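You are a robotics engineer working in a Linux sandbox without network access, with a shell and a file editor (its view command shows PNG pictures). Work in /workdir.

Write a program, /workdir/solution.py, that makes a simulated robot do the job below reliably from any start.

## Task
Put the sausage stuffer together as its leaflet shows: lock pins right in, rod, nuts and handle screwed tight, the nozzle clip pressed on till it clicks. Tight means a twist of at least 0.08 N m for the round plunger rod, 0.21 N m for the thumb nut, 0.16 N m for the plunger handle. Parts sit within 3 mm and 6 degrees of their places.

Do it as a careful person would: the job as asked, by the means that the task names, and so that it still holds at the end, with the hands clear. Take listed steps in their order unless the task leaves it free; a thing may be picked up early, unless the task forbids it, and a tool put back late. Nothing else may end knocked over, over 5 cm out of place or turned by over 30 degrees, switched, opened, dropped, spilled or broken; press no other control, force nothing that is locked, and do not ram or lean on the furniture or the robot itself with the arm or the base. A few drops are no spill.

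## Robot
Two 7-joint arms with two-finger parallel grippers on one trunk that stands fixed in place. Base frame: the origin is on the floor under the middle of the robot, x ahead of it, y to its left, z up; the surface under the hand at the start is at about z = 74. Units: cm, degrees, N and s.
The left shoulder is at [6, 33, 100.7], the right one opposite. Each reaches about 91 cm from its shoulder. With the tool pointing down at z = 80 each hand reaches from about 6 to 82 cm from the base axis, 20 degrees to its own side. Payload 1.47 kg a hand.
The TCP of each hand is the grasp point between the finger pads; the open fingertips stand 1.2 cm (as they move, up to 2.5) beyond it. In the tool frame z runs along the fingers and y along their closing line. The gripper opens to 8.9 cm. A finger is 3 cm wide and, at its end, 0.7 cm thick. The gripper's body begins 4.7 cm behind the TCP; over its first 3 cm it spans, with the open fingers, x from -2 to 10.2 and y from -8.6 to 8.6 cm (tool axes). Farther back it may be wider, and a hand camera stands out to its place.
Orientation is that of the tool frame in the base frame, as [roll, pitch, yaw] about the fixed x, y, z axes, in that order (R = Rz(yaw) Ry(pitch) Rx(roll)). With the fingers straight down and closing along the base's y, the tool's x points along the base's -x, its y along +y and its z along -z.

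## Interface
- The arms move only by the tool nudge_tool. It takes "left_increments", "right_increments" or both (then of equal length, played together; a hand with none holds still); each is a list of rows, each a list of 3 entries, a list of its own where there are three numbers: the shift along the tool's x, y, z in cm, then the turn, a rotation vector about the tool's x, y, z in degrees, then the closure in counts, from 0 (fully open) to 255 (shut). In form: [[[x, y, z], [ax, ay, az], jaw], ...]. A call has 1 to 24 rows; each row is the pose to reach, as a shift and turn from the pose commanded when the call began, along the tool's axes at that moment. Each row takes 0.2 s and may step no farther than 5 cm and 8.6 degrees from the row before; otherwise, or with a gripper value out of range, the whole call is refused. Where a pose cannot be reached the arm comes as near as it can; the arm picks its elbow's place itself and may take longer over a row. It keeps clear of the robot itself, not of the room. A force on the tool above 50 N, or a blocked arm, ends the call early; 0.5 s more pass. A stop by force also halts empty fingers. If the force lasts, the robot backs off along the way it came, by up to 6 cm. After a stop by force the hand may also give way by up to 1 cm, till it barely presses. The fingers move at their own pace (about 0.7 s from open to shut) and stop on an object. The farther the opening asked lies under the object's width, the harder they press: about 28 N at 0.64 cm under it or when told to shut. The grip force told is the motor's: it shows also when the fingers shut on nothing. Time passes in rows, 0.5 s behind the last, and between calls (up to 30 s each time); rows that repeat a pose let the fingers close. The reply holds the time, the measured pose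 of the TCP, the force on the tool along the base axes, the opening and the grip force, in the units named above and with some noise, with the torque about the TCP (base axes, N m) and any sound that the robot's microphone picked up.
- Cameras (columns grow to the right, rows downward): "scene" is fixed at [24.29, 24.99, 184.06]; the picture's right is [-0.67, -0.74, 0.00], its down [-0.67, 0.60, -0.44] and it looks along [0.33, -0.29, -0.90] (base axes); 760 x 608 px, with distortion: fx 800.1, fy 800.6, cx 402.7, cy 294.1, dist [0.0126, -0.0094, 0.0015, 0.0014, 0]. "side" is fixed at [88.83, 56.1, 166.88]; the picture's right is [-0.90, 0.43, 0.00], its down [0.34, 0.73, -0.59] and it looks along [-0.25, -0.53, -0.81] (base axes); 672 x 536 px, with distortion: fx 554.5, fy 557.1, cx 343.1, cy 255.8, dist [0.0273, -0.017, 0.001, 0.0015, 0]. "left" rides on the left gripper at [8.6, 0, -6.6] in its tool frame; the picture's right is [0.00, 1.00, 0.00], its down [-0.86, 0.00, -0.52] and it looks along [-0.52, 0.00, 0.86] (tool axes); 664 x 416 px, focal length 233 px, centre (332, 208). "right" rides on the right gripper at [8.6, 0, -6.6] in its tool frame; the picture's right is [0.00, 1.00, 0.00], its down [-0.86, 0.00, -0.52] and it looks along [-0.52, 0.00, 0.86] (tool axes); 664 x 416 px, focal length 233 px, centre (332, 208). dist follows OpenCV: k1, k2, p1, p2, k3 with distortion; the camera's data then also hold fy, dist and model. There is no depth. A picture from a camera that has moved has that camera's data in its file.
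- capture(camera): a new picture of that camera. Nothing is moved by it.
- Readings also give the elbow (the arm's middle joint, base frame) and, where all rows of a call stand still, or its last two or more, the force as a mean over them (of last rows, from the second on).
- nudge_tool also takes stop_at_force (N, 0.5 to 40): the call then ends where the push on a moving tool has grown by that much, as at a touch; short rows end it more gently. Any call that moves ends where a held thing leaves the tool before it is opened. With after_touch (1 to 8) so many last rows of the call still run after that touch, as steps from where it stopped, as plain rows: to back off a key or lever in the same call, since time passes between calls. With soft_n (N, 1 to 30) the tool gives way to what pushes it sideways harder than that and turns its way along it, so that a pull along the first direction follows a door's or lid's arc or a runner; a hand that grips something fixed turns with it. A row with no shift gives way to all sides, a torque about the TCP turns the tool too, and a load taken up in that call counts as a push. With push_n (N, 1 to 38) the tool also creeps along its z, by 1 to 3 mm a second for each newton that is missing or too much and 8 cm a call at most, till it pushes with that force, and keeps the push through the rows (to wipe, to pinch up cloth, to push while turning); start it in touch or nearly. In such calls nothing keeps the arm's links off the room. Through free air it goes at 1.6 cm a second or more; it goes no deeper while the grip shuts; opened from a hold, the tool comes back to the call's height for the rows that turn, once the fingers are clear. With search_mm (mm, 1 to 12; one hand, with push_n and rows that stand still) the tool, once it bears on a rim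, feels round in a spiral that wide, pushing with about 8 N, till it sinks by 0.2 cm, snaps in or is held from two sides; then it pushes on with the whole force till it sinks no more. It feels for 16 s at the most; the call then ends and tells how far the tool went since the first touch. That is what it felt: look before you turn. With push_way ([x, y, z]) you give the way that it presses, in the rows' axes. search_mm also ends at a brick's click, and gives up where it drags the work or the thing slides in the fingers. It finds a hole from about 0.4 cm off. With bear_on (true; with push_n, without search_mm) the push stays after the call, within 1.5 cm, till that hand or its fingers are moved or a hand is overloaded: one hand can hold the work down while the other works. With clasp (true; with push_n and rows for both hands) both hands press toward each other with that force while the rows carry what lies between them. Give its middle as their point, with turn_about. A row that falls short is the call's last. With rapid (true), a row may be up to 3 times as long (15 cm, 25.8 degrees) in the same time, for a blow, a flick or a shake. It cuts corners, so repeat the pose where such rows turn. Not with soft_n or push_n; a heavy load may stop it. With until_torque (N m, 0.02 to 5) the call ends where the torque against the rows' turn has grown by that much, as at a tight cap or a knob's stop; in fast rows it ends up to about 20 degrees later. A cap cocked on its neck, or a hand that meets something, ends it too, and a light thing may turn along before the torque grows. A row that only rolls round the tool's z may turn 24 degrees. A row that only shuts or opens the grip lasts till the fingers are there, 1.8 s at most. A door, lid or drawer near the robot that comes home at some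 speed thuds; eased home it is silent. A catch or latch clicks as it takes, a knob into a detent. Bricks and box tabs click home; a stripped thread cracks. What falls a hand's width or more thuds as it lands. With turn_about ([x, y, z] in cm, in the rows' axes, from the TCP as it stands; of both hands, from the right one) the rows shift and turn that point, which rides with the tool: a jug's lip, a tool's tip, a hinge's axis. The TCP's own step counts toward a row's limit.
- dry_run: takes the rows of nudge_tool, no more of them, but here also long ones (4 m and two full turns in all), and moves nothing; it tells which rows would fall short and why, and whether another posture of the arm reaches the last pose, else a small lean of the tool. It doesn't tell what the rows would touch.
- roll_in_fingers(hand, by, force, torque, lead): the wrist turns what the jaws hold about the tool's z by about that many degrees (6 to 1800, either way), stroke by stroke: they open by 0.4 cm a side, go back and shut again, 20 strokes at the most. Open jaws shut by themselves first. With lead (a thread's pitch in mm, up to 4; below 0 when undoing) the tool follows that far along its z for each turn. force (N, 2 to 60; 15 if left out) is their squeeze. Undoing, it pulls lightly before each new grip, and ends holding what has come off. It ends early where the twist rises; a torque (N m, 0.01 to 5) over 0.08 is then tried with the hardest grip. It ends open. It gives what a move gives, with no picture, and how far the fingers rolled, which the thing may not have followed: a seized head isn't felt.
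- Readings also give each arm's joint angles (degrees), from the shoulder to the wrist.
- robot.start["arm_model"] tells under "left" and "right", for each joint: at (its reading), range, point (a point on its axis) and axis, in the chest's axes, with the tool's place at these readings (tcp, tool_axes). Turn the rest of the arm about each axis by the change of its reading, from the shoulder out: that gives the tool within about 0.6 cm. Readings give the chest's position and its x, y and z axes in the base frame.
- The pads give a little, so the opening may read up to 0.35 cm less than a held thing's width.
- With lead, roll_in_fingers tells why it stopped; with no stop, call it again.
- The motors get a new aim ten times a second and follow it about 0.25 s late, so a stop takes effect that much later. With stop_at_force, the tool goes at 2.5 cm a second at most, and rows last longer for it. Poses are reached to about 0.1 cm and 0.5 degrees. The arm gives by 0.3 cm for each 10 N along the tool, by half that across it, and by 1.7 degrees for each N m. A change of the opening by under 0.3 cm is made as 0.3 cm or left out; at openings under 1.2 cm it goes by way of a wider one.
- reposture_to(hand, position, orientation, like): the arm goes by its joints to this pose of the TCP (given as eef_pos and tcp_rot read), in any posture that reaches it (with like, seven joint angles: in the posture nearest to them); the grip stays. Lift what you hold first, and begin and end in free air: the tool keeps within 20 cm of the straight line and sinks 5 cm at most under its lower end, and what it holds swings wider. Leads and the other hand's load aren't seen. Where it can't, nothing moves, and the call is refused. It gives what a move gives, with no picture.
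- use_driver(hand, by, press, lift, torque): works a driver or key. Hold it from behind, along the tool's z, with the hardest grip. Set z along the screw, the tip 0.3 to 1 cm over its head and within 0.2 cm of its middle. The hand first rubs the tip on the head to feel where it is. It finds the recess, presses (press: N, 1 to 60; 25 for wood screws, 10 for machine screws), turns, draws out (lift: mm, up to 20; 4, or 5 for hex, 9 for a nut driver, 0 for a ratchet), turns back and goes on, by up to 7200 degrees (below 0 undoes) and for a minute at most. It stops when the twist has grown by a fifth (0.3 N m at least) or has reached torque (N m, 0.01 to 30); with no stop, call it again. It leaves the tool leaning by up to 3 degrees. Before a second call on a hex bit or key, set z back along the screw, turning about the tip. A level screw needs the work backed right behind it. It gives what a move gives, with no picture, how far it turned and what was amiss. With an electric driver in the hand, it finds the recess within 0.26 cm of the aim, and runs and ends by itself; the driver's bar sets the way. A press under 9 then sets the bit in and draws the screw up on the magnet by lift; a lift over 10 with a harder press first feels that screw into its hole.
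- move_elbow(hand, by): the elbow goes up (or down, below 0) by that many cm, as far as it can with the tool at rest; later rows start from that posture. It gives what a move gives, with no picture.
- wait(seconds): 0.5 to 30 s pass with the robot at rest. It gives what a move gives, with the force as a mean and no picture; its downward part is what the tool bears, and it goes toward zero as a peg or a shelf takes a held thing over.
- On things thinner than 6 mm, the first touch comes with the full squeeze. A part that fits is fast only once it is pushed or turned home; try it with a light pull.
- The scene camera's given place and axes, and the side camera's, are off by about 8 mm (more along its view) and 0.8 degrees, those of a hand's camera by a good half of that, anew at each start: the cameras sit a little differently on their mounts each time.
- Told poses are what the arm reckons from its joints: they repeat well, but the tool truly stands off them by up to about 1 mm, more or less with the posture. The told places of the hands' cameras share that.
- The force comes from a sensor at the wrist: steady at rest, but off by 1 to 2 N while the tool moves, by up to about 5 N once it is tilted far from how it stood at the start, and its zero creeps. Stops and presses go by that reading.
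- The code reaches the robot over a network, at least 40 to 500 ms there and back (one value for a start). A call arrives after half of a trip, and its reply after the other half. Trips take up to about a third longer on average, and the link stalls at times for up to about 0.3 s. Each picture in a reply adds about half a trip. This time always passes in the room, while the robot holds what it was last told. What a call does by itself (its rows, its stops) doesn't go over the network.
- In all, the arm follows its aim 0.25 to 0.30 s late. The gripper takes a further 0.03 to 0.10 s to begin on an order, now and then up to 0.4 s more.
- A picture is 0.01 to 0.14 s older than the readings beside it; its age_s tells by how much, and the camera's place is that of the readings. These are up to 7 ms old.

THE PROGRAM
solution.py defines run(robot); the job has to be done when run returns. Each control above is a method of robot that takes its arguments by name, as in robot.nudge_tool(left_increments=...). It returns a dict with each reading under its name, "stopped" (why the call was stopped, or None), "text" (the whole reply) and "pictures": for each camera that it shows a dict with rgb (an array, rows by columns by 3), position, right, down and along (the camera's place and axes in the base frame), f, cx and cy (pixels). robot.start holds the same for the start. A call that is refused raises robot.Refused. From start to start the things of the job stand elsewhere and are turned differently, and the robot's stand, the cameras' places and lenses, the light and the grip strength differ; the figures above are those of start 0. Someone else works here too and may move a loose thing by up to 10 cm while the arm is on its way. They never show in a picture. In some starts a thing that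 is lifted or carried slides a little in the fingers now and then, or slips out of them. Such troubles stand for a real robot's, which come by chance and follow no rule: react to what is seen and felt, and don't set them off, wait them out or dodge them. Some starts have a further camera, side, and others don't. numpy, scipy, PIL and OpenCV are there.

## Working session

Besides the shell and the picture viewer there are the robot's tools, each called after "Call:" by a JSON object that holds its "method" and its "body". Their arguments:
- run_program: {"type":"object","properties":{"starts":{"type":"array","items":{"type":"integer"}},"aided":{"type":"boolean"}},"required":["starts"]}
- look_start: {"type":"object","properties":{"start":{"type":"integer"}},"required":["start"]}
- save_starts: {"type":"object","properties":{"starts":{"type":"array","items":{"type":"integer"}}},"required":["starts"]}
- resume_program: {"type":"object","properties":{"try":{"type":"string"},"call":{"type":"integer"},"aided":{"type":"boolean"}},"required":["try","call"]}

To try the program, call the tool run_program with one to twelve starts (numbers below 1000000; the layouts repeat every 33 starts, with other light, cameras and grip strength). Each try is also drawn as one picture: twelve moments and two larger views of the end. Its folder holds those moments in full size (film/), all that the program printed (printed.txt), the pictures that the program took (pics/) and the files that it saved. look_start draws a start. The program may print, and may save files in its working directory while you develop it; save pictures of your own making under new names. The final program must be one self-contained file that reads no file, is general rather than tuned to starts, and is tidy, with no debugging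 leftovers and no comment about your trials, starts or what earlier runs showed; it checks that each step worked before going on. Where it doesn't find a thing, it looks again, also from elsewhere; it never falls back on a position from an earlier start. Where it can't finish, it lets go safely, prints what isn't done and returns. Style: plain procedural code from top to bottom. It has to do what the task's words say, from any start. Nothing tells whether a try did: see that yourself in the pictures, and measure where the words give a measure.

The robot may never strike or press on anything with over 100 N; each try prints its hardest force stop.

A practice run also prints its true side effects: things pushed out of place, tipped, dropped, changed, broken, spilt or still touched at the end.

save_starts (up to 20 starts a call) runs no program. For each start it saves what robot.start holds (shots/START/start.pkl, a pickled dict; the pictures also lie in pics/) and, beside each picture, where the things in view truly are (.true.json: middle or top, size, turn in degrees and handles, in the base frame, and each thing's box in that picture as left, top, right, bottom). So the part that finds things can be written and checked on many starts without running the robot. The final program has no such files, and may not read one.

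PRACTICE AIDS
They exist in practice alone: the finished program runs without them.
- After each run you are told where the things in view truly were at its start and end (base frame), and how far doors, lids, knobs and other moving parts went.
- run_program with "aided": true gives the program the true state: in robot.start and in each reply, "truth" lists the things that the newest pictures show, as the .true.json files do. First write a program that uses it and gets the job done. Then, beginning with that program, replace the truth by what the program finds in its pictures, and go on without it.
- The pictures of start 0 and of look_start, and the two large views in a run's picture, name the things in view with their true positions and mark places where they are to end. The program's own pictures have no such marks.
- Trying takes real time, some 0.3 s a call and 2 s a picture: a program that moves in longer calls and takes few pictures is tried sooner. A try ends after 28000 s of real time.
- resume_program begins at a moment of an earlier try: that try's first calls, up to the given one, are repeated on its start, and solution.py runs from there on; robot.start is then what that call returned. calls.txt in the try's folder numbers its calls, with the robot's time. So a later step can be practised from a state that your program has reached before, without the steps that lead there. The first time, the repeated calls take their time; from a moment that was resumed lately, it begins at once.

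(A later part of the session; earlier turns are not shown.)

```bash
cd /workdir && cat src/66_locate* src/50_sight*; cat dev/hooks.py; cat dev/l.sh
```

```text
# ---------------------------------------------------------------- finding the things

CELL = 4.0
IN_CELL = np.array([(x, y, 0) for x, y in itertools.product(np.arange(-1.75, 2, 0.5), repeat=2)])
RAISED = {"gasket": 1.2, "seal": 1.2, "nozzle": 1.0, "post": 0.8, "rod": 0.8}      # by their rails, cradle and rack
LYING, LEANING = (0.6, 0.6, 0.05, 0, 0, 6), (0.6, 0.6, 0.5, 8, 8, 6)
WELL_SEEN = 0.55
LARGEST_FIRST = ("base", "post 1", "post 2", "rod", "barrel", "piston", "nozzle", "gasket", "seal", "crossbar", "handle", "clip",
                 "pin 1", "pin 2", "nut 1", "nut 2")


def edge_maps(view):
    """For eight outward directions and each colour, how clearly the picture shows such an edge near every other pixel."""
    if "maps" not in view:
        planes = cv2.GaussianBlur(np.dstack([view["shades"], view["colours"]]), (0, 0), 0.7)
        down, right = np.gradient(planes, axis=(0, 1))
        maps = []
        for cosine, sine in about_z(np.arange(0, 360, 45))[:, :2, 0].astype(np.float32):
            out, along = cosine * right + sine * down, cosine * down[..., :3] - sine * right[..., :3]
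            clear = np.maximum(np.linalg.norm(out[..., :3], axis=2) - 0.7 * np.linalg.norm(along, axis=2), 0) / (planes[..., 0] + 12)
            tint = 0.3 + 0.9 * np.clip(-3 * out[..., 3:], -0.2, 0.8)
            tint[..., STEEL] = 0.7
            maps.append(cv2.GaussianBlur(cv2.dilate(tint * (clear / (clear + 0.04))[..., None], np.ones((3, 3))), (0, 0), 1.3)[::2, ::2])
        view["maps"] = (np.array(maps) - 0.6 * cv2.GaussianBlur(np.mean(maps, axis=0), (0, 0), 4)).astype(np.float16)
    return view["maps"]


def map_index(view, points):
    pixels = pixels_of(view, apply(inverse(camera_of(view)), points))[..., ::-1]
    return np.moveaxis(np.clip(pixels / 2 + 0.5, 0, np.array(edge_maps(view).shape[1:3]) - 1).astype(int), -1, 0)


def views_of(point, views, others, count):
    """The nearest views that show a point."""
    showing = [view for view in views if on_bench(view, point[None])[1][0] and not hidden(others, camera_of(view)[:3, 3], point[None])[0]]
    return sorted(showing, key=lambda view: np.linalg.norm(camera_of(view)[:3, 3] - point))[:count]


def support(model, pose, views):
    """How well the pictures bear out a pose, for each small shift of it within its cell."""
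    total, count = np.zeros(len(IN_CELL)), 12
    for view in views:
        edge = outline(view, model, pose, model["solids"][:0], thin=1 + len(model["edges"]) // 160)
        rows, columns = map_index(view, apply(pose, edge["points"]) + IN_CELL[:, None])
        total += edge_maps(view)[np.round(heading(edge["normals"].T) / 45).astype(int) % 8, rows, columns, edge["colour"]].sum(1, dtype=float)
        count += len(edge["points"])
    return total / count


def turned(name, rests):
    """These rests in all headings that look different."""
    kind, poses = kind_of(name), []
    size = np.linalg.norm(part_skin(kind)[:, :3] - middle_of(name), axis=1).max()
    for rest in rests:
        twins = [rest @ twin @ inverse(rest) for twin in SYMMETRIES.get(kind, ()) if kind != "base"]
        period = min([heading(twin[:, 0]) % 360 for twin in twins[1:] if twin[2, 2] > 0.999], default=360)
        count = 1 if period < 20 else int(period * np.clip(size / 90, 1 / 22, 1 / 9)) + 1
        poses += [turn(z=period * step / count) @ rest for step in range(count)]
    return poses


def taken_up(name, pose):
    """Whether another thing is known to be where this one would lie."""
    others = solids_of(other for other in places if other != name)
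    offsets = [apply(inverse(places[other]) @ pose, middle_of(name)) for other in places if kind_of(other) == "leaflet" and other != name]
    return any(x > 0 and abs(y) < 23 for x, y, _ in offsets) or np.mean(distances(others, apply(pose, part_skin(kind_of(name))[:, :3])).min(0, initial=9) < 0.15) > 0.35


def sweep(name, poses, views, xs=(24, 98), ys=(-60, 54)):
    """The likeliest places of a thing that lies in one of these poses, the best first."""
    model, others, found = shape_of(name), solids_of(other for other in places if other != name), []
    colour = np.bincount(model["edges"][:, 13].astype(int), minlength=6).dot(np.diag((0.01, 1, 1, 1, 1, 1))).argmax()
    for x, y in itertools.product(np.arange(*xs, CELL), np.arange(max(ys[0], ROOM["wall"] + 3), ys[1], CELL)):
        point = apply(shift(x, y) @ poses[0], middle_of(name))
        near = views_of(point + Z, views, others, 3)
        if near and (len(poses) < 5 or np.mean([edge_maps(view)[(..., *map_index(view, point + 1.7 * IN_CELL), colour)].max() for view in near]) > 0.3):
            for pose in poses:
                scores = support(model, shift(x, y) @ pose, near)
                found.append((scores.max(), shift(*IN_CELL[scores.argmax()] + (x, y, 0)) @ pose))
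    best = []
    for _, pose in sorted(found, key=lambda pair: -pair[0]):
        if len(best) < 8 and all(apart(other, pose) > 1.5 for other in best) and not taken_up(name, pose):
            best.append(pose)
    return best


def judged(name, pose, views, spread=LYING):
    """Fit a thing to the nearest pictures. Returns its pose and how well they show it."""
    middle, others = apply(pose, middle_of(name)), solids_of(other for other in places if other != name)
    pose, share = fit_pose(shape_of(name), pose, views_of(middle + Z, views, others, 5), others, spread, shift(*middle), 2)
    return pose, 0.0 if taken_up(name, pose) else share


def belief(name, pose, share):
    """A lost part is more likely near where it was than far from there."""
    return share - (0.12 * ramp(np.linalg.norm(pose[:2, 3] - lost[name][:2]), 15, 50) if share and name in lost else 0)


def best_judged(name, poses, views, spread=LYING):
    return max((judged(name, pose, views, spread) for pose in poses), key=lambda result: belief(name, *result), default=(None, 0.0))


def find(name, views):
    """Search for a part: lying as it does in the kit, then in any other way, then on its seat or on top of something."""
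    rests, kind = rests_of(name), kind_of(name)
    usual = [shift(z=RAISED[kind]) @ resting(name, np.eye(4))] if kind in RAISED else rests[:1]
    pose, share = best_judged(name, sweep(name, turned(name, usual), views), views)
    for more, spread in ((rests[kind not in RAISED:], LYING), ([shift(z=1.4) @ rest for rest in rests], LEANING)):
        if share < 0.72 and more:
            seats = [seat_of(name) @ shift(z=up) @ turn(z=angle) for up in (0, 0.7) for angle in range(0, 180, 20 if kind == "handle" else 180)]
            poses = sweep(name, turned(name, more), views) + seats
            other, better = best_judged(name, poses, views, spread)
            if belief(name, other, better) > belief(name, pose, share) + (0.08 if spread == LEANING else 0.02):
                pose, share = other, better
    if share > WELL_SEEN:
        places[name] = pose
        del lost[name]
        places.update({part: seat_of(part) for part in fitted if name == "base"})


def take_stock(views):
    """Check each loose part against the pictures, and search for those that are not where they were."""
    for name in loose_parts():
        pose, share = judged(name, places[name], views)
        if share > WELL_SEEN:
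            places[name] = pose
        elif 0 < share < 0.4:
            note_lost(name, places[name])
    for name in LARGEST_FIRST:
        if name in lost:
            find(name, views)


def find_lost():
    """Look over the whole bench and then closely where a part was last, and again from elsewhere, till all are found."""
    for offset in ((0, 0), (5, -7), (-4, 7)):
        places.update({"missing " + name: shift(*point[:2], BENCH + 1.5 + 2 * middle_of(name)[2]) for name, point in lost.items()})
        views = bench_views("left", offset) + bench_views("right", offset)
        for point in lost.values() if any(offset) else ():
            views += close_views("left", np.r_[point[:2], BENCH + 2]) + close_views("right", np.r_[point[:2], BENCH + 2])
        for name in lost:
            del places["missing " + name]
        take_stock(views)
        if not lost:
            return
    raise Trouble("the " + " and the ".join(lost) + " cannot be found")


def find_base(views):
    """The base is the first thing to be found, as it tells how the cameras sit on the hands."""
    for pose in sweep("base", turned("base", rests_of("base")), views)[:3]:
        places["base"] = pose
        mounts.update({hand: MOUNT for hand in HANDS})
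        calibrate(views)
        pose, share = best_judged("base", [places["base"] @ twin for twin in TWO_WAYS], views)
        if share > WELL_SEEN:
            places["base"] = pose
            return True
    places.clear()
    return False


def find_fixtures(views):
    """The leaflets, and the rack with what stands in it."""
    for name in ("leaflet 1", "leaflet 2"):
        poses = [resting(name, turn(z=yaw)) for yaw in range(-18, 19, 3)]
        pose, share = best_judged(name, sweep(name, poses, views, (68, 98), (-40, 84)), views)
        places.update({name: pose} if share > 0.45 else {})
    pose, share = best_judged("full_rack", sweep("full_rack", turned("full_rack", rests_of("full_rack")), views), views)
    if share > 0.45:
        places.update({name: pose @ stand for name, stand in IN_RACK.items()}, rack=pose)


def survey():
    """Find everything on the bench."""
    views = []
    for offset in ((0, 0), (5, -7), (-4, 7)):
        places.clear()
        places["unknown"] = shift(z=BENCH)
        views += bench_views("left", offset) + bench_views("right", offset)
        del places["unknown"]
        if find_base(views):
            break
    else:
        raise Trouble("the base cannot be found")
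    find_fixtures(views)
    lost.update({name: np.array(MEETING_PLACE) for name in SEATS if name not in places})
    take_stock(views)
    if lost:
        find_lost()
    gasket, seal = places["gasket"][:3, 3], places["seal"][:3, 3]
    places["rails"] = shift(*(0.53 * gasket + 0.47 * seal)[:2], BENCH) @ turn(z=heading(gasket - seal) - 90)
    places["cradle"] = shift(*places["nozzle"][:2, 3], BENCH) @ turn(z=heading(places["nozzle"][:3, 0]))
    for hand in ("right", "left"):
        views += close_views(hand, apply(places["base"], (-1, 0, 4)))
    calibrate(views)
    for kind in ("post", "pin", "nut"):
        places[kind + " 2"], places[kind + " 1"] = sorted((places[kind + " 1"], places[kind + " 2"]), key=lambda pose: pose[1, 3])


# ---------------------------------------------------------------- looking

ON_BENCH = (0.5, 0.5, 0.03, 0, 0, 5)
IN_AIR = (0.25, 0.25, 0.25, 1, 1, 1)
IN_FINGERS = (0.3, 0.05, 0.15, 0.7, 3, 1.5)
SLID = (0.7, 0.05, 0.7, 0.7, 18, 1.5)


def look(hand):
    picture = link["robot"].capture(camera=hand)["pictures"][hand]
    return view_from(hand, picture)


def view_from(hand, picture):
    tool = arms[hand]["pose"].copy()
    tool[:3, :3] = Rotation.from_matrix(np.c_[picture["right"], picture["down"], picture["along"]]).as_matrix() @ MOUNT[:3, :3].T
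    view = make_view(hand, picture, tool, arms[hand]["width"])
    view["robot"] = np.vstack([hand_solids(hand, tool), arm_solids(OTHER[hand])])
    return view


def fit_pose(model, pose, views, others, spread, frame, tries=1):
    """Improve a pose by a step along the axes of the frame. Returns it and the share of edges that it meets."""
    blinds = [np.vstack([others, view["robot"]]) for view in views]
    spread = np.array(spread) + 1e-5

    def changed(numbers):
        return stepped(frame, numbers) @ np.linalg.inv(frame) @ pose

    def scenes(numbers):
        return [(view, camera_of(view), model, changed(numbers), blind) for view, blind in zip(views, blinds)]

    results = [fit(scenes, spread, (5, 3, 2, 2))]
    for first in np.random.default_rng(0).normal(size=(tries - 1, 6)):
        results.append(fit(scenes, spread, (14, 10, 7, 5, 3, 2, 2), first * spread * (len(results) > 1)))
    most = max(count for _, _, count in results) + 1
    numbers, share, _ = max(results, key=lambda result: result[1] * min(1.0, 1.5 * result[2] / most) - 0.004 * np.linalg.norm(result[0] / spread))
    return changed(numbers), share


def refit(name, views, spread=ON_BENCH, tries=6):
    """Where the pictures show a thing that is near its known place."""
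    return fit_pose(shape_of(name), places[name], views, solids_of(other for other in places if other != name), spread,
                    shift(*apply(places[name], middle_of(name))), tries)


def refit_machine(view):
    """Move the base and what is fitted to it to where the picture shows them. Returns how well it does."""
    names = [name for name in ["base"] + fitted if kind_of(name) in ("base", "gasket", "barrel", "post")]
    machine = joined(*(moved(shape_of(name), places[name]) for name in names))
    level = shift(z=BENCH - places["base"][2, 3])
    change, share = fit_pose(machine, level, [view], solids_of(name for name in places if name not in names),
                             (0.15, 0.15, 0.05, 0, 0, 0.5), places["base"], 3)
    if share > 0.4:
        places.update({name: change @ places[name] for name in ["base"] + fitted})
    return share


def refit_top(name, view):
    """Where the upper end of a fitted part stands; it may be loose on its seat, or lean."""
    names = [name] + ["crossbar"] * (kind_of(name) == "post" and "crossbar" in fitted)
    model = joined(*(moved(shape_of(part), seat_of(part)) for part in names))
    top = apply(seat_of(name), 2 * middle_of(name))
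    model["edges"] = model["edges"][np.linalg.norm(model["edges"][:, :3] - top, axis=1) < 6.2 - 1.7 * (len(names) - 1)]
    change, share = fit_pose(model, shift(*(places[name] - seat_of(name))[:2, 3]), [view], solids_of(other for other in places if other not in names),
                             (0.2, 0.2, 0, 0, 0, 0), places["base"], 6)
    if share > 0.45:
        places[name] = change @ seat_of(name)
    return share


def refit_held(view, spread=IN_FINGERS, tries=8):
    """How the picture shows the part lying in the fingers."""
    hand, tool = view["hand"], view["tool"]
    name, grip = held[hand]
    fingers = moved_solids(joined(pad_shape(view["width"]), linkage_shape(view["width"]))["solids"], tool)
    pose, share = fit_pose(shape_of(name), tool @ grip, [dict(view, robot=fingers)], solids_of(places), spread,
                           tool @ shift(z=fingertip(view["width"]) - 0.8), tries)
    return inverse(tool) @ pose, share


def finger_edges(width):
    """The edges of the finger pads that the hand's own camera sees."""
    y, tip = width / 2 + 0.015, fingertip(width) - 0.2
    edges = []
    for side in SIDES:
        edges += [straight_edge((-1.43, side * y, tip - 3.4), (-1.43, side * y, tip - 0.4), (0, -side, 0), (-1, 0, 0), 0, BLACK),
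                  straight_edge((-1.1, side * y, tip), (1.1, side * y, tip), (0, -side, 0), (0, 0, 1), 0, BLACK),
                  straight_edge((1.47, side * (y + 0.05), tip + 0.05), (1.47, side * (y + 0.45), tip + 0.05), (1, 0, 0), (0, 0, 1), 0, BLACK)]
    return shape(edges)


def calibrate(views):
    """Find how the cameras sit on the hands, from pictures of the base and of the fingers."""
    start, others = dict(mounts), solids_of(name for name in places if name != "base")
    pads = [finger_edges(view["width"]) for view in views]
    blinds = [np.vstack([others, view["robot"]]) for view in views]

    def scenes(numbers):
        mount = {hand: stepped(start[hand], numbers[6 * k:6 * k + 6]) for k, hand in enumerate(HANDS, 1)}
        base = stepped(places["base"], numbers[:6])
        return [scene for view, edges, blind in zip(views, pads, blinds) for camera in [view["tool"] @ mount[view["hand"]]]
                for scene in ((view, camera, SHAPES["base"], base, blind), (view, camera, edges, view["tool"], others[:0]))]

    numbers, share, _ = fit(scenes, (1, 1, 0.05, 1e-4, 1e-4, 3) + (0.3, 0.3, 0.3, 0.5, 0.5, 0.5) * 2, (12, 9, 6, 4, 3, 2, 2))
    places["base"] = stepped(places["base"], numbers[:6])
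    mounts.update({hand: stepped(start[hand], numbers[6 * k:6 * k + 6]) for k, hand in enumerate(HANDS, 1)})
    return share


def viewpoint(point, distance, bearing, slant, roll=0):
    """The tool's pose from which its camera looks at a point, along a bearing and so far off the vertical."""
    return shift(*point) @ turn(z=bearing) @ turn(y=180 - slant) @ turn(z=roll + 90) @ shift(z=-distance) @ inverse(MOUNT)


# ================= development hooks (never in the final file)
import warnings; warnings.filterwarnings('ignore')
import time as _time, pickle as _pickle, sys as _sys, traceback as _tb, os as _os
np.set_printoptions(precision=2, suppress=True, linewidth=200)
_L = {'f': None, 'calls': 0, 'pics': 0, 't': 0, 'truth': None, 'last': None}
def log(*a):
    if _L['f'] is None: _L['f'] = open('log.txt', 'w', buffering=1)
    _L['f'].write(f"[{_L['calls']} {_L['t']:.0f}s] " + ' '.join(str(x) for x in a) + '\n')
def say(*a): log('##', *a)
def _state(): return {'places': dict(places), 'held': dict(held), 'wall': ROOM.get('wall', -49), 'lost': dict(lost), 'fitted': list(fitted), 'mounts': dict(mounts), 'wood': dict(wood_tints), 'arms': {h: dict(a) for h, a in arms.items()}, 'calls': _L['calls'], 'extra': {k: v for k, v in link.items() if k != 'robot'}}
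def checkpoint(tag):
    log('CHECKPOINT', tag); _pickle.dump(_state(), open(f"cp_{tag.replace(' ', '_')}.pkl", 'wb'))
def restore(robot, s):
    link['robot'] = robot; link.update(s.get('extra', {}))
    places.update(s['places']); held.update(s['held']); set_wall(s.get('wall', -58)); lost.update(s.get('lost', {})); fitted.extend(s['fitted']); mounts.update(s['mounts']); wood_tints.update(s['wood']); arms.update(s['arms']); [a.setdefault('crept',False) for a in arms.values()]; [a.setdefault('gripped',a['width']) for a in arms.values()]; _L['calls'] = s['calls']
def _p(T): return ' '.join(f'{v:.2f}' for v in T[:3, 3]) + ' | ' + ' '.join(f'{v:.1f}' for v in Rotation.from_matrix(T[:3, :3]).as_euler('xyz', degrees=True))
def _v(v, d=2): return ' '.join(f'{x:.{d}f}' for x in v)
_order = order
_T0 = _time.time()
class _Cap(BaseException): pass
def order(control, **kw):
    if _time.time() - _T0 > 5000: raise _Cap()
    try: r = _order(control, **kw)
    except Exception as e:
        _L['calls'] += 1; log('REFUSED', control, e); raise
    _L['calls'] += 1; _L['t'] = r['t']; _L['last'] = r
    hands = [h for h in HANDS if kw.get('hand') == h or h + '_increments' in kw] or [_L.get('hand', 'left')]
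    _L['hand'] = hands[0]
    extra = [f'{k}: {r[k]}' for k in r if not k.startswith(('left_', 'right_', 'chest', 'left joints', 'right joints')) and k not in ('t', 'text', 'truth', 'pictures', 'stopped', 'hardest press of base, trunk or arm so far')]
    opts = {k: v for k, v in kw.items() if not k.endswith('_increments') and k not in ('hand', 'position', 'orientation', 'like')}
    for h in hands:
        a = arms[h]; rows = kw.get(h + '_increments')
        log(control[:5], h[0], (f'{len(rows)}r j{rows[-1][2]}' if rows else ''), opts or '', _p(a['pose']), 'F', _v(a['force'], 1), 'T', _v(a['torque']), 'w', a['width'], a['squeeze'], 'q', _v(a['joints'], 0), 'ey', round(min(99, wall_room(h, a['joints'])[0])),
            ('dq %.0f' % abs(a['joints'] - kw['like']).max() if 'like' in kw else ''), ('STOP ' + r['stopped'].replace('stopped in ', '').replace('the force on the tool changed by as much', 'force')[:110]) if r['stopped'] else '', extra or '')
    return r
_view_from = view_from
def view_from(hand, picture):
    v = _view_from(hand, picture); _L['pics'] += 1; v['id'] = f"v{_L['calls']:04d}"
    cv2.imwrite(f"{v['id']}{hand[0]}.png", picture['rgb'][:, :, ::-1])
    _pickle.dump({'hand': hand, 'tool': v['tool'], 'width': v['width'], 'robot': v['robot'], 'pic': {k: x for k, x in picture.items() if k != 'rgb'}, 'state': _state(), 'truth': _L['truth']}, open(f"{v['id']}{hand[0]}.pkl", 'wb'))
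    return v
def look(hand):
    r = link['robot'].capture(camera=hand); _L['calls'] += 1; _L['truth'] = r.get('truth')
    log('look', hand)
    return view_from(hand, r['pictures'][hand])
def truth_of(*words):
    return [(t['name'], t['centre'], t['yaw'], t['tilt'], t['foot_top_z']) for t in _L['truth'] or [] if any(w in t['name'] for w in words)]
_refit = refit
def refit(name, views, *a, **k):
    pose, share = _refit(name, views, *a, **k)
    log('refit', name, _p(pose), 'moved', _v(apply(pose, middle_of(name)) - apply(places[name], middle_of(name))), f'share {share:.2f}')
    return pose, share
_refit_held = refit_held
def refit_held(view, *a, **k):
    pose, share = _refit_held(view, *a, **k); name, g = held[view['hand']]
    c = shift(z=fingertip(view['width']) - 0.8)
    log('held', name, 'change', _v(step_between(c, pose @ inverse(g) @ c)), f'share {share:.2f}')
    return pose, share
_refit_machine = refit_machine
def refit_machine(view):
    b = places['base']; s = _refit_machine(view); log('machine moved', _v(step_between(b, places['base'])), f'share {s:.2f}'); return s
_calibrate = calibrate
def calibrate(views):
    s = _calibrate(views); log('calibrated', round(s, 2), len(views), *[h + ' ' + _v(step_between(MOUNT, mounts[h])) for h in HANDS], 'base', _p(places['base'])); return s
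_choose_grip = choose_grip
def choose_grip(name, *a, **k):
    t = _time.process_time(); g = _choose_grip(name, *a, **k)
    log('grip', name, None if g is None else (g['hand'], _p(g['tool']), round(g['total'], 2)), f'cpu {_time.process_time() - t:.1f}'); return g
_refit_top = refit_top
def refit_top(name, view):
    b = places[name]; s = _refit_top(name, view); log('top', name, _v(places[name][:2, 3]), 'off seat', _v(places[name][:2, 3] - seat_of(name)[:2, 3]), f'share {s:.2f}'); return s
_line_up = line_up
def line_up(hand, name):
    g, w = _line_up(hand, name); log('lined up', name, 'err', _v(step_between(g, load_pose(hand))), truth_of(kind_of(name))); _L['goal'] = g; return g, w
_insert = insert
def insert(hand, name):
    _insert(hand, name); log('inserted', name, _v(step_between(_L['goal'], load_pose(hand))))
_press = press
def press(*a, **k):
    s = _press(*a, **k); log('pressed, short', round(s, 2)); return s
_find = find
def find(name, views):
    t = _time.process_time(); _find(name, views); log('find', name, _p(places[name]) if name in places else 'NOT FOUND', f'cpu {_time.process_time() - t:.0f}')
_best_judged = best_judged
def best_judged(name, *a, **k):
    pose, share = _best_judged(name, *a, **k); log('judged', name, None if pose is None else _p(pose), f'{share:.2f}'); return pose, share
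_keep_trying = keep_trying
def keep_trying(step, *a):
    tag = a[0] if a else step.__name__
    checkpoint(tag); return _keep_trying(step, *a)
_recover = recover
def recover(*a): log('RECOVER', a, 'held', [v[0] for v in held.values()], 'lost', list(lost)); _recover(*a)
_print = print
def print(*a): log('PRINT', *a); _print(f"[{_L['calls']}]", *a)
_note_lost = note_lost
def note_lost(name, pose): log('LOST', name, _p(pose), truth_of(kind_of(name))); _note_lost(name, pose)
_held_by_thread = held_by_thread
def held_by_thread(hand, hanging):
    r = _held_by_thread(hand, hanging); d = load_pose(hand)[2, 3] - _L['goal'][2, 3]; log('THREAD', held[hand][0], r, f'hanging {hanging:.1f} short {d:.2f}', _v(step_between(_L['goal'], load_pose(hand))))
    return r or d < 0.9
#!/bin/bash
# compact log: l.sh RUN [from] [to]
f=/workdir/runs/$1/log.txt; [ -f $f ] || f=$(ls -d /workdir/runs/$1* | head -1)/log.txt
awk -v a=${2:-0} -v b=${3:-99999} '{n=substr($1,2)+0} $1 ~ /^\[[0-9]/ {on=(n>=a && n<=b)} on' $f | grep -v ' look \| repos ' | sed -E 's/ q( -?[0-9]+){7} ey -?[0-9]+//; s/np.float64//; s/stop_at_force/saf/; s/ +$//' | cut -c1-${W:-210}
```

```bash
cd /workdir && grep -h THREAD runs/038*/log.txt | cut -c1-140; echo; grep -n "CHECKPOINT handle" runs/038*/log.txt; W=170 dev/l.sh 038_start4 $(grep "CHECKPOINT handle" runs/038_start4/log.txt | sed 's/\[\([0-9]*\).*/\1/') 9999 | awk '/THREAD/{f=1} f' | grep -v "j1[0-9][0-9]" | head -75
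```

```text
[191 413s] THREAD rod False hanging -0.9 short 0.65 -0.00 0.00 0.65 -0.07 -0.11 0.27
[428 855s] THREAD nut 1 False hanging 0.3 short 0.88 -0.06 0.02 0.88 -0.05 -0.05 0.11
[497 986s] THREAD nut 2 False hanging -0.5 short 1.13 0.01 -0.00 1.13 0.09 -0.14 0.04
[503 995s] THREAD nut 2 False hanging -0.5 short 1.13 0.03 -0.03 1.13 -0.13 -0.10 0.04
[507 1002s] THREAD nut 2 False hanging -0.5 short 0.81 0.15 0.12 0.81 0.25 0.42 0.04
[622 1197s] THREAD handle False hanging -1.0 short 0.95 0.01 -0.31 0.95 0.07 -0.15 -0.35
[644 1227s] THREAD handle False hanging -1.0 short 0.92 0.02 -0.19 0.92 -0.17 -0.47 -0.17
[658 1246s] THREAD handle False hanging -1.0 short 0.94 0.02 -0.28 0.94 0.03 -0.07 -0.25
[714 1343s] THREAD handle False hanging -0.2 short 0.91 0.04 0.13 0.91 -0.17 0.15 -0.08
[718 1350s] THREAD handle False hanging -0.2 short 0.91 -0.06 0.08 0.91 -0.47 -0.35 0.44
[732 1370s] THREAD handle False hanging -0.2 short 0.85 -0.24 0.21 0.85 0.23 0.15 -0.08
[269 582s] THREAD rod False hanging -0.8 short 0.65 -0.10 -0.07 0.65 -0.29 0.29 -0.02
[483 996s] THREAD nut 1 False hanging 0.2 short 1.04 -0.04 -0.00 1.04 0.10 0.14 0.11
[493 1013s] THREAD nut 1 False hanging 0.2 short 0.74 -0.11 0.11 0.74 0.03 -0.07 -0.09
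[577 1166s] THREAD nut 2 False hanging -0.2 short 0.76 -0.17 -0.02 0.76 -0.03 -0.19 -0.05
[727 1417s] THREAD handle False hanging -0.6 short 0.73 -0.15 -0.18 0.73 0.12 0.44 -0.43
[176 329s] THREAD rod False hanging -1.0 short 0.76 -0.00 0.02 0.76 0.02 -0.08 0.00
[446 851s] THREAD nut 1 False hanging 0.3 short 0.64 -0.03 -0.01 0.64 0.09 -0.16 -0.15
[521 981s] THREAD nut 2 False hanging 0.8 short 0.64 0.06 -0.02 0.64 -0.16 -0.10 0.23
[618 1143s] THREAD handle False hanging -0.8 short 0.67 -0.02 -0.02 0.67 0.13 -0.05 0.21
[141 276s] THREAD rod False hanging -1.4 short 0.58 0.04 -0.01 0.58 -0.09 0.03 -0.09
[175 359s] THREAD rod False hanging -1.9 short 0.73 -0.04 -0.02 0.73 -0.11 0.17 -0.13
[400 766s] THREAD nut 1 False hanging -0.8 short 1.19 0.02 -0.04 1.19 0.10 0.19 0.25
[408 779s] THREAD nut 1 False hanging -0.8 short 1.15 -0.11 0.22 1.15 0.04 -0.31 0.26
[412 786s] THREAD nut 1 False hanging -0.8 short 0.85 -0.09 0.12 0.85 0.15 0.10 -0.25
[502 951s] THREAD nut 2 False hanging -0.6 short 0.78 -0.02 0.01 0.78 0.16 -0.05 -0.11
[635 1235s] THREAD handle False hanging -1.4 short 0.94 0.03 0.14 0.94 -0.25 0.10 -0.23
[639 1242s] THREAD handle False hanging -1.4 short 0.90 -0.02 0.14 0.90 0.25 0.10 0.27
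[651 1260s] THREAD handle False hanging -1.4 short 0.94 0.02 0.23 0.94 -0.15 -0.10 -0.02
[706 1358s] THREAD handle False hanging -1.7 short 0.77 -0.01 0.02 0.77 0.10 -0.02 -0.00
[203 406s] THREAD rod False hanging -1.4 short 0.64 0.01 0.05 0.64 0.11 -0.09 0.12
[208 430s] THREAD rod False hanging -0.8 short 0.56 -0.05 -0.00 0.56 -0.06 0.09 0.16
[438 872s] THREAD nut 1 False hanging -0.2 short 0.76 0.05 -0.01 0.76 0.05 0.11 -0.19
[516 1018s] THREAD nut 2 False hanging 0.0 short 0.74 0.04 -0.06 0.74 -0.19 -0.08 0.02
[618 1206s] THREAD handle False hanging -0.3 short 0.75 -0.02 -0.03 0.75 -0.00 0.19 -0.28
[185 363s] THREAD rod False hanging -1.4 short 0.74 -0.02 -0.01 0.74 -0.05 0.20 -0.23
[429 799s] THREAD nut 1 False hanging -0.1 short 0.74 -0.13 0.11 0.74 0.11 -0.01 -0.02
[511 937s] THREAD nut 2 False hanging 0.0 short 1.08 -0.09 0.01 1.08 0.02 0.11 -0.28
[515 944s] THREAD nut 2 False hanging 0.0 short 1.09 -0.10 -0.08 1.09 -0.18 -0.39 0.23
[519 950s] THREAD nut 2 False hanging 0.0 short 1.08 0.14 -0.14 1.08 -0.08 0.11 -0.28
[525 960s] THREAD nut 2 False hanging 0.0 short 0.63 0.08 0.11 0.63 -0.08 0.21 -0.28
[617 1114s] THREAD handle False hanging -0.5 short 0.72 0.01 0.02 0.72 0.23 -0.00 0.01

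runs/038_start0/log.txt:860:[557 1102s] CHECKPOINT handle
runs/038_start15/log.txt:967:[676 1331s] CHECKPOINT handle
runs/038_start2/log.txt:914:[575 1078s] CHECKPOINT handle
runs/038_start24/log.txt:857:[557 1056s] CHECKPOINT handle
runs/038_start4/log.txt:909:[574 1131s] CHECKPOINT handle
runs/038_start8/log.txt:873:[580 1057s] CHECKPOINT handle
[618 1206s] THREAD handle False hanging -0.3 short 0.75 -0.02 -0.03 0.75 -0.00 0.19 -0.28
[623 1213s] nudge r 1r j255  60.87 -3.35 100.63 | 180.0 -0.2 91.3 F 0.9 -0.1 0.5 T 0.05 0.09 0.01 w 2.2 28.3
[624 1214s] nudge r 1r j255  60.89 -3.35 100.62 | 180.0 -0.2 91.3 F 0.5 -0.8 5.7 T 0.00 0.25 0.02 w 2.2 27.6
[625 1217s] nudge r 8r j255 {'until_torque': 0.065} 60.87 -3.33 100.59 | -179.8 -0.1 -88.5 F 1.1 -0.8 5.3 T -0.02 0.21 0.05 w 2.2 27.9
[630 1225s] nudge r 1r j255  60.86 -3.31 100.57 | 179.9 -0.1 91.3 F 0.8 -0.1 -0.1 T 0.06 0.06 0.00 w 2.2 27.9
[631 1226s] nudge r 1r j255  60.87 -3.31 100.56 | 179.9 -0.1 91.3 F 0.5 -0.5 5.1 T -0.04 0.26 0.01 w 2.2 28.3
[632 1228s] nudge r 8r j255 {'until_torque': 0.065} 60.87 -3.37 100.51 | -179.8 -0.1 -88.6 F 0.5 -0.5 5.3 T -0.02 0.24 0.05 w 2.2 28.0
[637 1237s] nudge r 1r j255  60.83 -3.39 100.53 | 179.9 -0.1 91.3 F 0.7 -0.3 0.5 T 0.08 0.04 0.01 w 2.2 27.8
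[638 1238s] nudge r 1r j255  60.86 -3.39 100.51 | 179.9 -0.1 91.3 F 0.6 -0.9 5.6 T 0.04 0.25 0.01 w 2.2 28.0
[639 1240s] nudge r 8r j255 {'until_torque': 0.065} 60.87 -3.34 100.50 | -179.8 -0.1 -88.4 F 0.8 -0.9 5.3 T -0.02 0.12 0.04 w 2.2 27.9
[644 1248s] nudge r 1r j255  60.85 -3.37 100.50 | 179.9 0.0 91.3 F 0.6 -0.1 0.4 T 0.05 0.01 0.00 w 2.2 28.0
[645 1249s] nudge r 1r j255  60.87 -3.37 100.49 | 179.9 0.0 91.3 F 0.5 -0.6 5.4 T 0.00 0.19 0.00 w 2.2 27.8
[646 1252s] nudge r 8r j255 {'until_torque': 0.065} 60.88 -3.35 100.45 | -179.8 0.0 -88.4 F -0.2 -0.4 5.1 T 0.01 0.15 0.03 w 2.2 27.8
[651 1260s] nudge r 1r j255  60.85 -3.36 100.44 | -179.9 -0.1 91.5 F 1.0 -0.4 0.4 T 0.12 0.09 0.01 w 2.2 27.8
[652 1261s] nudge r 1r j255  60.87 -3.36 100.43 | -179.9 -0.1 91.5 F 0.8 -0.6 5.4 T 0.03 0.25 0.01 w 2.2 27.5
[653 1263s] nudge r 8r j255 {'until_torque': 0.065} 60.92 -3.38 100.38 | -179.9 -0.1 -88.2 F -0.4 -1.9 4.7 T -0.07 0.07 0.03 w 2.2 27.8
[658 1272s] nudge r 1r j255  60.85 -3.36 100.36 | 179.8 -0.1 91.4 F 0.8 -0.1 0.4 T 0.06 0.05 0.02 w 2.2 27.8
[659 1272s] nudge r 1r j255  60.86 -3.35 100.35 | 179.8 -0.1 91.4 F 0.1 -0.4 5.5 T -0.03 0.19 0.01 w 2.2 27.5
[660 1275s] nudge r 8r j255 {'until_torque': 0.065} 60.86 -3.35 100.32 | -180.0 -0.1 -88.5 F 0.2 -1.3 5.1 T 0.02 0.21 0.04 w 2.2 27.5
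[665 1283s] nudge r 1r j255  60.82 -3.35 100.31 | 179.8 -0.1 91.3 F 0.4 -0.1 0.3 T 0.06 0.11 0.01 w 2.2 27.9
[666 1284s] nudge r 1r j255  60.83 -3.34 100.30 | 179.8 -0.1 91.3 F 0.4 -0.7 5.5 T 0.03 0.30 0.02 w 2.2 27.9
[667 1286s] nudge r 8r j255 {'until_torque': 0.065} 60.86 -3.39 100.27 | 180.0 -0.1 -88.3 F -0.3 -1.2 5.2 T 0.01 0.20 0.04 w 2.2 27.9
[672 1295s] nudge r 1r j255  60.88 -3.34 100.28 | 179.8 -0.3 91.4 F 0.8 -0.1 0.2 T 0.05 0.08 0.02 w 2.2 28.0
[673 1296s] nudge r 1r j255  60.89 -3.33 100.27 | 179.8 -0.2 91.4 F 0.0 -1.0 5.4 T 0.02 0.22 0.02 w 2.2 28.1
[674 1298s] nudge r 8r j255 {'until_torque': 0.065} 60.90 -3.40 100.25 | 180.0 -0.2 -88.0 F 1.1 -0.5 0.0 T 0.11 0.12 -0.02 w 2.2 28.1  STOP row 8 (right hand): the torque
[678 1305s] nudge r 1r j83  60.85 -3.41 102.62 | 179.9 0.0 -177.9 F 0.2 -0.5 -0.1 T 0.11 0.05 0.00 w 6.0 0.0
[679 1308s] nudge r 7r j83 {'saf': 4} 60.82 -3.38 101.59 | 179.9 0.0 -177.9 F 0.1 -0.1 0.8 T 0.02 0.08 0.00 w 6.0 0.4  STOP row 7 (right hand): force as was asked; the co
[680 1310s] nudge r 2r j83  60.81 -3.36 101.51 | -179.9 0.2 -178.1 F 0.1 -1.4 14.5 T -0.24 0.28 0.04 w 6.16 1.9
[681 1311s] nudge r 2r j83  60.85 -3.35 101.60 | -179.9 0.8 -178.1 F -2.5 -2.0 22.0 T -0.23 0.34 0.03 w 5.88 7.3
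[682 1312s] nudge r 2r j83  60.86 -3.32 101.58 | -179.8 0.8 -178.2 F -3.1 -2.7 24.6 T -0.33 0.37 0.03 w 5.92 7.8
[683 1314s] nudge r 7r j83  60.93 -3.46 101.29 | 179.8 0.5 149.7 F -1.8 -4.1 20.2 T -0.14 0.37 0.03 w 6.64 8.7
[684 1317s] nudge r 7r j83  60.96 -3.52 101.57 | 179.3 0.1 117.3 F 0.6 0.3 1.1 T 0.03 0.06 0.00 w 5.64 0.1  STOP row 7 (right hand): the held thing left the tool; the com
[685 1319s] nudge r 7r j83  61.01 -3.64 101.60 | 179.6 -0.0 85.0 F -0.1 -2.5 4.4 T 0.00 0.25 0.09 w 6.08 0.8
[686 1321s] nudge r 7r j83  60.98 -3.54 101.37 | 179.8 -0.4 52.3 F 0.4 -0.3 -0.4 T 0.08 0.07 0.01 w 6.04 0.0
[687 1322s] nudge r 2r j83  60.87 -3.37 102.36 | 179.9 0.3 52.4 F 0.3 -0.3 0.2 T 0.08 0.07 0.01 w 6.04 0.0
[688 1323s] nudge r 1r j83  60.86 -3.36 102.39 | 179.9 0.3 52.4 F 0.3 -0.3 0.2 T 0.08 0.07 0.00 w 6.04 0.0
[689 1324s] nudge r 1r j83  60.86 -3.36 102.39 | 179.9 0.3 52.4 F 0.1 -0.3 0.1 T 0.06 0.05 0.01 w 6.04 0.1
[690 1326s] nudge r 7r j83 {'saf': 4} 60.83 -3.35 101.12 | 179.9 0.3 52.4 F 0.3 -0.4 0.1 T 0.09 0.07 0.01 w 6.04 0.0
[690 1326s] PRINT Trouble: the fingertips missed the handle.
[690 1326s] RECOVER (False,) held ['handle'] lost []
[691 1328s] nudge r 1r j47  60.83 -3.35 101.12 | 179.9 0.3 52.4 F 0.3 -0.5 0.1 T 0.10 0.06 0.01 w 7.24 0.1
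[692 1330s] nudge r 7r j47  60.81 -3.34 106.04 | 179.9 0.3 52.4 F 0.4 -0.3 -0.1 T 0.07 0.09 0.00 w 7.24 0.0
[693 1332s] grip handle None cpu 0.0
[693 1332s] PRINT Trouble: no hand can turn the handle.
[693 1332s] RECOVER (True,) held [] lost []
[694 1334s] nudge l 1r j0  34.00 30.97 103.92 | 180.0 -0.2 0.1 F 0.4 0.1 -0.6 T -0.05 0.06 0.01 w 8.88 0.1
[704 1354s] nudge r 1r j0  33.97 -26.98 104.03 | -179.9 0.1 0.2 F -0.2 -0.3 0.2 T 0.06 0.00 0.00 w 8.88 0.1
[714 1371s] LOST handle 60.71 -3.56 97.43 | -1.1 0.1 142.4 [('plunger handle', [60.9, -3.2, 97.9], 24.0, 0, [96.3, 99.5])]
[714 1371s] judged handle 58.69 54.41 74.01 | 0.0 0.0 10.0 0.32
[714 1371s] judged handle 60.86 -3.22 96.29 | 0.0 -0.0 114.0 0.65
[714 1371s] judged handle 60.86 -3.25 96.33 | 0.5 2.0 113.5 0.77
[714 1371s] find handle 60.86 -3.25 96.33 | 0.5 2.0 113.5 cpu 19
[715 1394s] grip handle ('left', '60.83 -3.13 99.92 | -178.0 0.0 -156.5', (2.42)) cpu 0.1
[718 1399s] refit handle 60.60 -3.42 96.56 | 0.2 2.1 113.6 moved -0.27 -0.17 0.23 share 0.70
[721 1404s] nudge l 1r j255  60.57 -3.30 100.15 | -178.0 0.2 -156.4 F 0.1 -0.2 -0.3 T 0.01 0.02 0.03 w 2.24 28.4
[726 1412s] nudge l 1r j255  60.59 -3.44 100.13 | 179.7 0.0 23.6 F 0.0 0.0 -0.7 T 0.00 0.03 0.03 w 2.2 28.1
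[727 1412s] nudge l 1r j255  60.59 -3.42 100.12 | 179.6 0.0 23.6 F -1.1 0.9 4.1 T 0.05 0.15 0.02 w 2.2 28.2
[728 1414s] nudge l 8r j255 {'until_torque': 0.065} 60.69 -3.39 100.13 | 179.7 0.1 -7.2 F -1.2 0.3 -0.3 T -0.10 0.14 -0.01 w 2.2 27.8  STOP row 3 (left hand): the torque 
[732 1419s] nudge l 1r j83  60.64 -3.41 102.59 | 179.8 -0.3 83.0 F 0.1 -0.3 -0.7 T 0.01 0.04 0.02 w 6.0 0.0
[733 1421s] nudge l 7r j83 {'saf': 4} 60.60 -3.43 101.59 | 179.9 -0.3 83.0 F 0.0 0.3 0.1 T -0.04 0.08 0.01 w 6.0 0.3  STOP row 7 (left hand): force as was asked; the comm
[734 1423s] nudge l 2r j83  60.50 -3.42 101.54 | 179.9 0.0 82.7 F -1.8 0.6 15.4 T 0.12 0.46 0.05 w 6.0 0.6
[735 1425s] nudge l 2r j83  60.36 -3.41 101.56 | -179.9 0.1 82.7 F 0.5 -0.3 -0.5 T 0.00 0.07 0.02 w 6.04 0.0  STOP row 2 (left hand): the held thing left the tool; the co
[736 1426s] nudge l 2r j83  60.29 -3.42 101.61 | 179.8 0.2 82.6 F -6.2 1.8 19.4 T 0.24 0.80 0.07 w 5.68 8.1
[737 1429s] nudge l 5r j83  60.20 -3.58 101.60 | 179.9 0.1 62.6 F -7.0 -0.4 16.6 T 0.27 0.72 0.13 w 5.8 6.8
[738 1432s] nudge l 5r j83  60.13 -3.70 101.62 | 179.5 0.4 42.2 F -6.1 -1.7 15.7 T 0.13 0.51 0.14 w 5.8 6.2
[739 1433s] nudge l 5r j83  60.65 -3.50 101.26 | 179.1 -0.8 21.9 F 0.5 -0.9 10.6 T -0.06 -0.01 0.12 w 5.92 3.6
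[740 1435s] nudge l 5r j83  60.43 -3.44 100.52 | -179.9 -0.2 1.6 F -1.4 -0.1 2.5 T 0.06 0.12 0.05 w 5.84 0.1
[741 1437s] nudge l 5r j83  60.75 -3.42 102.59 | 179.9 -0.2 1.5 F 0.2 -0.3 -0.6 T 0.00 0.03 0.02 w 6.12 0.1
[742 1438s] nudge l 4r j83  60.77 -3.39 102.59 | -179.8 -0.4 -88.5 F 0.1 -0.1 -0.8 T -0.02 0.04 0.01 w 6.12 0.1
[746 1445s] PRINT Trouble: the fingers lost their hold on the handle.
[746 1445s] RECOVER (False,) held ['handle'] lost []
[748 1448s] grip handle ('right', '60.71 -3.48 101.96 | 179.7 0.0 91.6', (0.53)) cpu 0.1
[752 1455s] refit handle 61.18 -2.35 98.36 | 0.4 -0.3 -0.7 moved 0.45 1.11 -0.00 share 0.23
[752 1455s] refit handle 61.13 -5.37 98.36 | 0.4 -0.3 2.7 moved 0.40 -1.91 -0.00 share 0.25
[752 1455s] LOST handle 60.73 -3.46 98.36 | 0.4 -0.3 1.6 [('plunger handle', [61.1, -3.2, 97.9], -23.0, 0, [96.3, 99.5])]
```

```bash
cd /workdir && cat dev/build.py; cat src/25_arm.py | sed -n 1,60p; grep -n "def " src/10_geom.py | cut -c1-110; tail -5 runs/038_start4/printed.txt | cut -c1-200
```

```text
import sys,glob,base64,pickle
# usage: build.py final | build.py dev [exp.py] [checkpoint.pkl]
src=''.join(open(f).read() for f in sorted(glob.glob('/workdir/src/*.py')))
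if sys.argv[1]=='dev':
    src+=open('/workdir/dev/hooks.py').read()+'\n'+open('/workdir/dev/truthpose.py').read()
    for a in sys.argv[2:]:
        if a.endswith('.pkl'):
            raw=open(a,'rb').read(); src+=f"\nimport base64\nSTATE=_pickle.loads(base64.b64decode({base64.b64encode(raw)!r}))\n"; print('resume at call',pickle.loads(raw)['calls'])
        else: src+='\n'+open(a).read()
    src+='''
_run=run
def run(robot):
    t=_time.time()
    try: _run(robot)
    except BaseException: log(_tb.format_exc()); print(_tb.format_exc()[-700:])
    log('END real',round(_time.time()-t),'cpu',round(_time.process_time()))
'''
open('/workdir/solution.py','w').write(src); compile(src,'s','exec'); print(len(src.splitlines()),'lines')


# ---------------------------------------------------------------- the arms

SHOULDERS = {"left": np.array([6.0, 33.0, 100.7]), "right": np.array([6.0, -33.0, 100.7])}
SIGNS = {"left": np.array([-1, 1, -1, 1, -1, 1, -1]), "right": np.ones(7)}
LOWEST, HIGHEST = np.array([-175, -116, -175, -3, -175, -95, -175]), np.array([175, 118, 175, 181, 175, 178, 175])
UPPER_ARM, FOREARM, WRIST, FLANGE = np.array([(5.25, 0, 29.3), (-7.75, 0, 34.25), (-7.6, 0, 9.7), (0, 0, 14.97)])
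ELBOW_BALLS = np.array([(0, 0, 0, 6.5), (0, -8, 0, 5), (-3.5, -4.5, 5, 5), (-7.75, -1, 10, 5.2), (-7.75, 0, 15, 5), (-7.75, 0, 20, 4.8)])
WRIST_BALLS = np.array([(0, -3.5, -10, 4.4), (0, -6, -5, 4.2), (0, -6, 0, 4.5), (0, 0, 0, 6)])
WIDEST = 8.88
DOWN = turn(y=180)
ROOM = {}        # the y of the wall on the right, and the solids of that wall, the bench and the robot's trunk


def set_wall(y):
    solids = joined(box((15, 140), (-120, 120), (40, BENCH)), box((36, 140), (y - 30, y), (40, 200)), box((-30, 14), (-14, 14), (40, 150)))["solids"]
    ROOM.update(wall=y, solids=solids)


def about_y(angles):
    return Rotation.from_rotvec(np.outer(angles, (0, 1, 0)), degrees=True).as_matrix()


def about_z(angles):
    return Rotation.from_rotvec(np.outer(angles, (0, 0, 1)), degrees=True).as_matrix()


def forward(hand, postures):
    """For rows of joint angles: the tool's poses, and balls that cover the arm from the elbow to the wrist."""
    q = (np.atleast_2d(postures) * SIGNS[hand]).T
    axes = about_z(q[0]) @ about_y(q[1]) @ about_z(q[2])
    elbows = SHOULDERS[hand] + axes @ UPPER_ARM
    axes = axes @ about_y(q[3])
    wrists = elbows + axes @ FOREARM
    mirror = (1, SIGNS[hand][0], 1)
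    near = elbows[:, :, None] + axes @ (ELBOW_BALLS[:, :3] * mirror).T
    axes = axes @ about_z(q[4])
    far = wrists[:, :, None] + axes @ (WRIST_BALLS[:, :3] * mirror).T
    balls = np.tile(np.vstack([ELBOW_BALLS, WRIST_BALLS]), (len(axes), 1, 1))
    balls[:, :, :3] = np.dstack([near, far]).transpose(0, 2, 1)
    axes = axes @ about_y(q[5])
    tools = np.tile(np.eye(4), (len(axes), 1, 1))
    tools[:, :3, 3], tools[:, :3, :3] = wrists + axes @ (WRIST + FLANGE), axes @ about_z(q[6] + 180)
    return tools, balls


def wall_room(hand, postures):
    """How far the arm stays from the wall on the right."""
    balls = forward(hand, postures)[1]
    return (balls[:, :, 1] - balls[:, :, 3]).min(1) - ROOM["wall"]


def spare_reach(hand, tool):
    """How much farther the arm could stretch at this pose of the tool."""
    x, y, z = apply(inverse(tool), SHOULDERS[hand])
    return np.linalg.norm(UPPER_ARM) + np.linalg.norm(FOREARM) - np.hypot(z + WRIST[2] + FLANGE[2], np.hypot(x, y) + WRIST[0])


def postures_for(hand, tool):
5:def shift(x=0.0, y=0.0, z=0.0):
11:def turn(x=0.0, y=0.0, z=0.0):
22:def inverse(pose):
29:def apply(pose, points):
33:def stepped(pose, step):
38:def step_between(start, end):
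43:def apart(one, two):
48:def unit(vectors):
53:def aimed(place, z, x):
61:def heading(vector):
65:def levelled(pose, height):
69:def wrapped(angle, period=360.0):
73:def ramp(values, zero, one):
77:def angle_between(one, two):
90:def edge_rows(place, tangent, first, second, radius, colour):
97:def straight_edge(start, end, first, second, radius, colour):
105:def round_edge(radius, height, first, second, colour):
114:def shape(edges, middle=None, half=None, radius=99.0, bore=0.0):
121:def box(xs, ys, zs, colour=None, bevel=0.0):
133:def tube(radius, low, high, colour=None, bore=0.0, top=None, chamfer=0.0):
147:def hexagon(flats, low, high, colour):
159:def spot(radius, height=0.0, face=1):
164:def patch(xs, ys, height):
170:def moved_solids(solids, pose):
176:def moved(model, pose):
183:def joined(*models):
187:def into_solids(solids, points):
192:def distances(solids, points):
202:def gap(solids, balls):
210:def hidden(solids, eye, points, margin=0.04, beyond=1.0):
[775] Trouble: no hand can turn the handle.
[775] Trouble: no hand can turn the handle.
[795] Trouble: no hand can turn the handle.
[795] Trouble: no hand can turn the handle.
[797] Not done: handle, nozzle, clip.
```

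```bash
cd /workdir && sed -n 60,153p src/25_arm.py | grep -n -A7 "def fingertip\|def pad_shape\|def linkage_shape\|^HOUSING\|^CAMERA" | cut -c1-190; for s in 0 24; do grep -h "lined up handle\|PRINT" runs/038_start$s/log.txt | tail -12 | cut -c1-220; done
```

```text
38:def fingertip(width):
39-    """How far the fingertips stand beyond the TCP."""
40-    return np.sqrt(5.5 ** 2 - (width / 2 - 0.9) ** 2) - 3.0
41-
42-
43:def pad_shape(width):
44-    y, tip = width / 2, fingertip(width)
45-    return both_sides(joined(box((-1.5, 1.5), (y, y + 0.7), (tip - 4, tip)), box((-0.8, 0.8), (y + 0.6, y + 1.3), (tip - 4, tip - 0.9))))
46-
47-
48:def linkage_shape(width):
49-    y, tip = width / 2, fingertip(width)
50-    return both_sides(joined(box((-1.45, 1.45), (y + 0.2, y + 1.9), (tip - 5.2, tip - 3.8)), box((-1.2, 1.2), (y, y + 3.4), (tip - 7, tip - 5.2)),
51-                             box((-0.7, 0.7), (y + 2, y + 5.2), (tip - 8.6, tip - 6.3))))
52-
53-
54:HOUSING = joined(box((-2.4, 2.9), (-5.1, 5.1), (-8.2, -4.85)), box((-3.7, 3.5), (-5.1, 5.1), (-15, -8.2)),
55-                 box((-5.6, -3.2), (-1.7, 1.7), (-11.8, -8.2)))
56:CAMERA = joined(box((7.1, 10.6), (-1.2, 1.2), (-9.9, -6.7)), box((3.5, 7.5), (-0.5, 0.5), (-12.6, -9.2)))
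57-
58-
59-def skin(model, step, margin=0.0):
60-    """Balls all over a shape's surface, as rows of centre and radius."""
61-    points = []
62-    for solid in model["solids"]:
63-        xs, ys, zs = (np.linspace(-half, half, int(2 * half / step) + 2) for half in solid[12:15])
--
75:HOUSING_SKIN = np.vstack([skin(HOUSING, 2.1, 0.6), skin(CAMERA, 1.8, 0.5), [(0, 0, z, 5.5) for z in (-18, -22, -26)]])
76-
77-
78-@functools.lru_cache(maxsize=None)
79-def finger_skin(width):
80-    return np.vstack([skin(pad_shape(width), 0.9), skin(linkage_shape(width), 1.5, 0.3)])
81-
82-
[596 1164s] lined up handle err -0.03 0.03 1.98 0.17 -0.15 -0.05 [('plunger handle', [59.8, 0.6, 99.4], 91.0, 2, [97.7, 101.2])]
[624 1200s] PRINT Trouble: the handle did not go on to its thread.
[630 1208s] lined up handle err -0.01 0.06 1.92 0.23 0.03 0.15 [('plunger handle', [59.9, 0.5, 99.5], 91.0, 2, [97.8, 101.2])]
[660 1248s] PRINT Trouble: the handle did not go on to its thread.
[706 1332s] lined up handle err -0.02 0.01 2.02 -0.17 -0.05 -0.07 [('plunger handle', [59.9, 0.0, 99.5], 91.0, 2, [97.8, 101.3])]
[793 1468s] PRINT Trouble: the fingertips missed the handle.
[798 1474s] PRINT Trouble: the handle is not where it was.
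[838 1557s] PRINT Trouble: the fingertips missed the handle.
[843 1563s] PRINT Trouble: the handle is not where it was.
[883 1645s] PRINT Trouble: the fingertips missed the handle.
[888 1655s] PRINT Trouble: the handle is not where it was.
[892 1663s] PRINT Not done: handle, nozzle, clip.
[575 1119s] PRINT Trouble: the right arm cannot reach where it should go.
[576 1122s] PRINT Trouble: the right arm cannot reach where it should go.
[596 1165s] PRINT Trouble: the right arm cannot reach where it should go.
[627 1223s] lined up handle err 0.03 -0.01 2.04 0.25 -0.00 -0.22 [('plunger handle', [62.0, 2.4, 99.4], 87.0, 2, [97.7, 101.2])]
[659 1270s] PRINT Trouble: the handle did not go on to its thread.
[702 1352s] lined up handle err 0.01 0.05 1.91 0.20 -0.02 -0.00 [('plunger handle', [62.0, 2.5, 99.6], 87.0, 1, [97.9, 101.2])]
[787 1493s] PRINT Trouble: the fingers lost their hold on the handle.
[792 1502s] PRINT Trouble: the handle is not where it was.
[843 1605s] PRINT Trouble: the fingertips missed the handle.
[848 1611s] PRINT Trouble: the handle has moved.
[850 1615s] PRINT Not done: handle, nozzle, clip.
```

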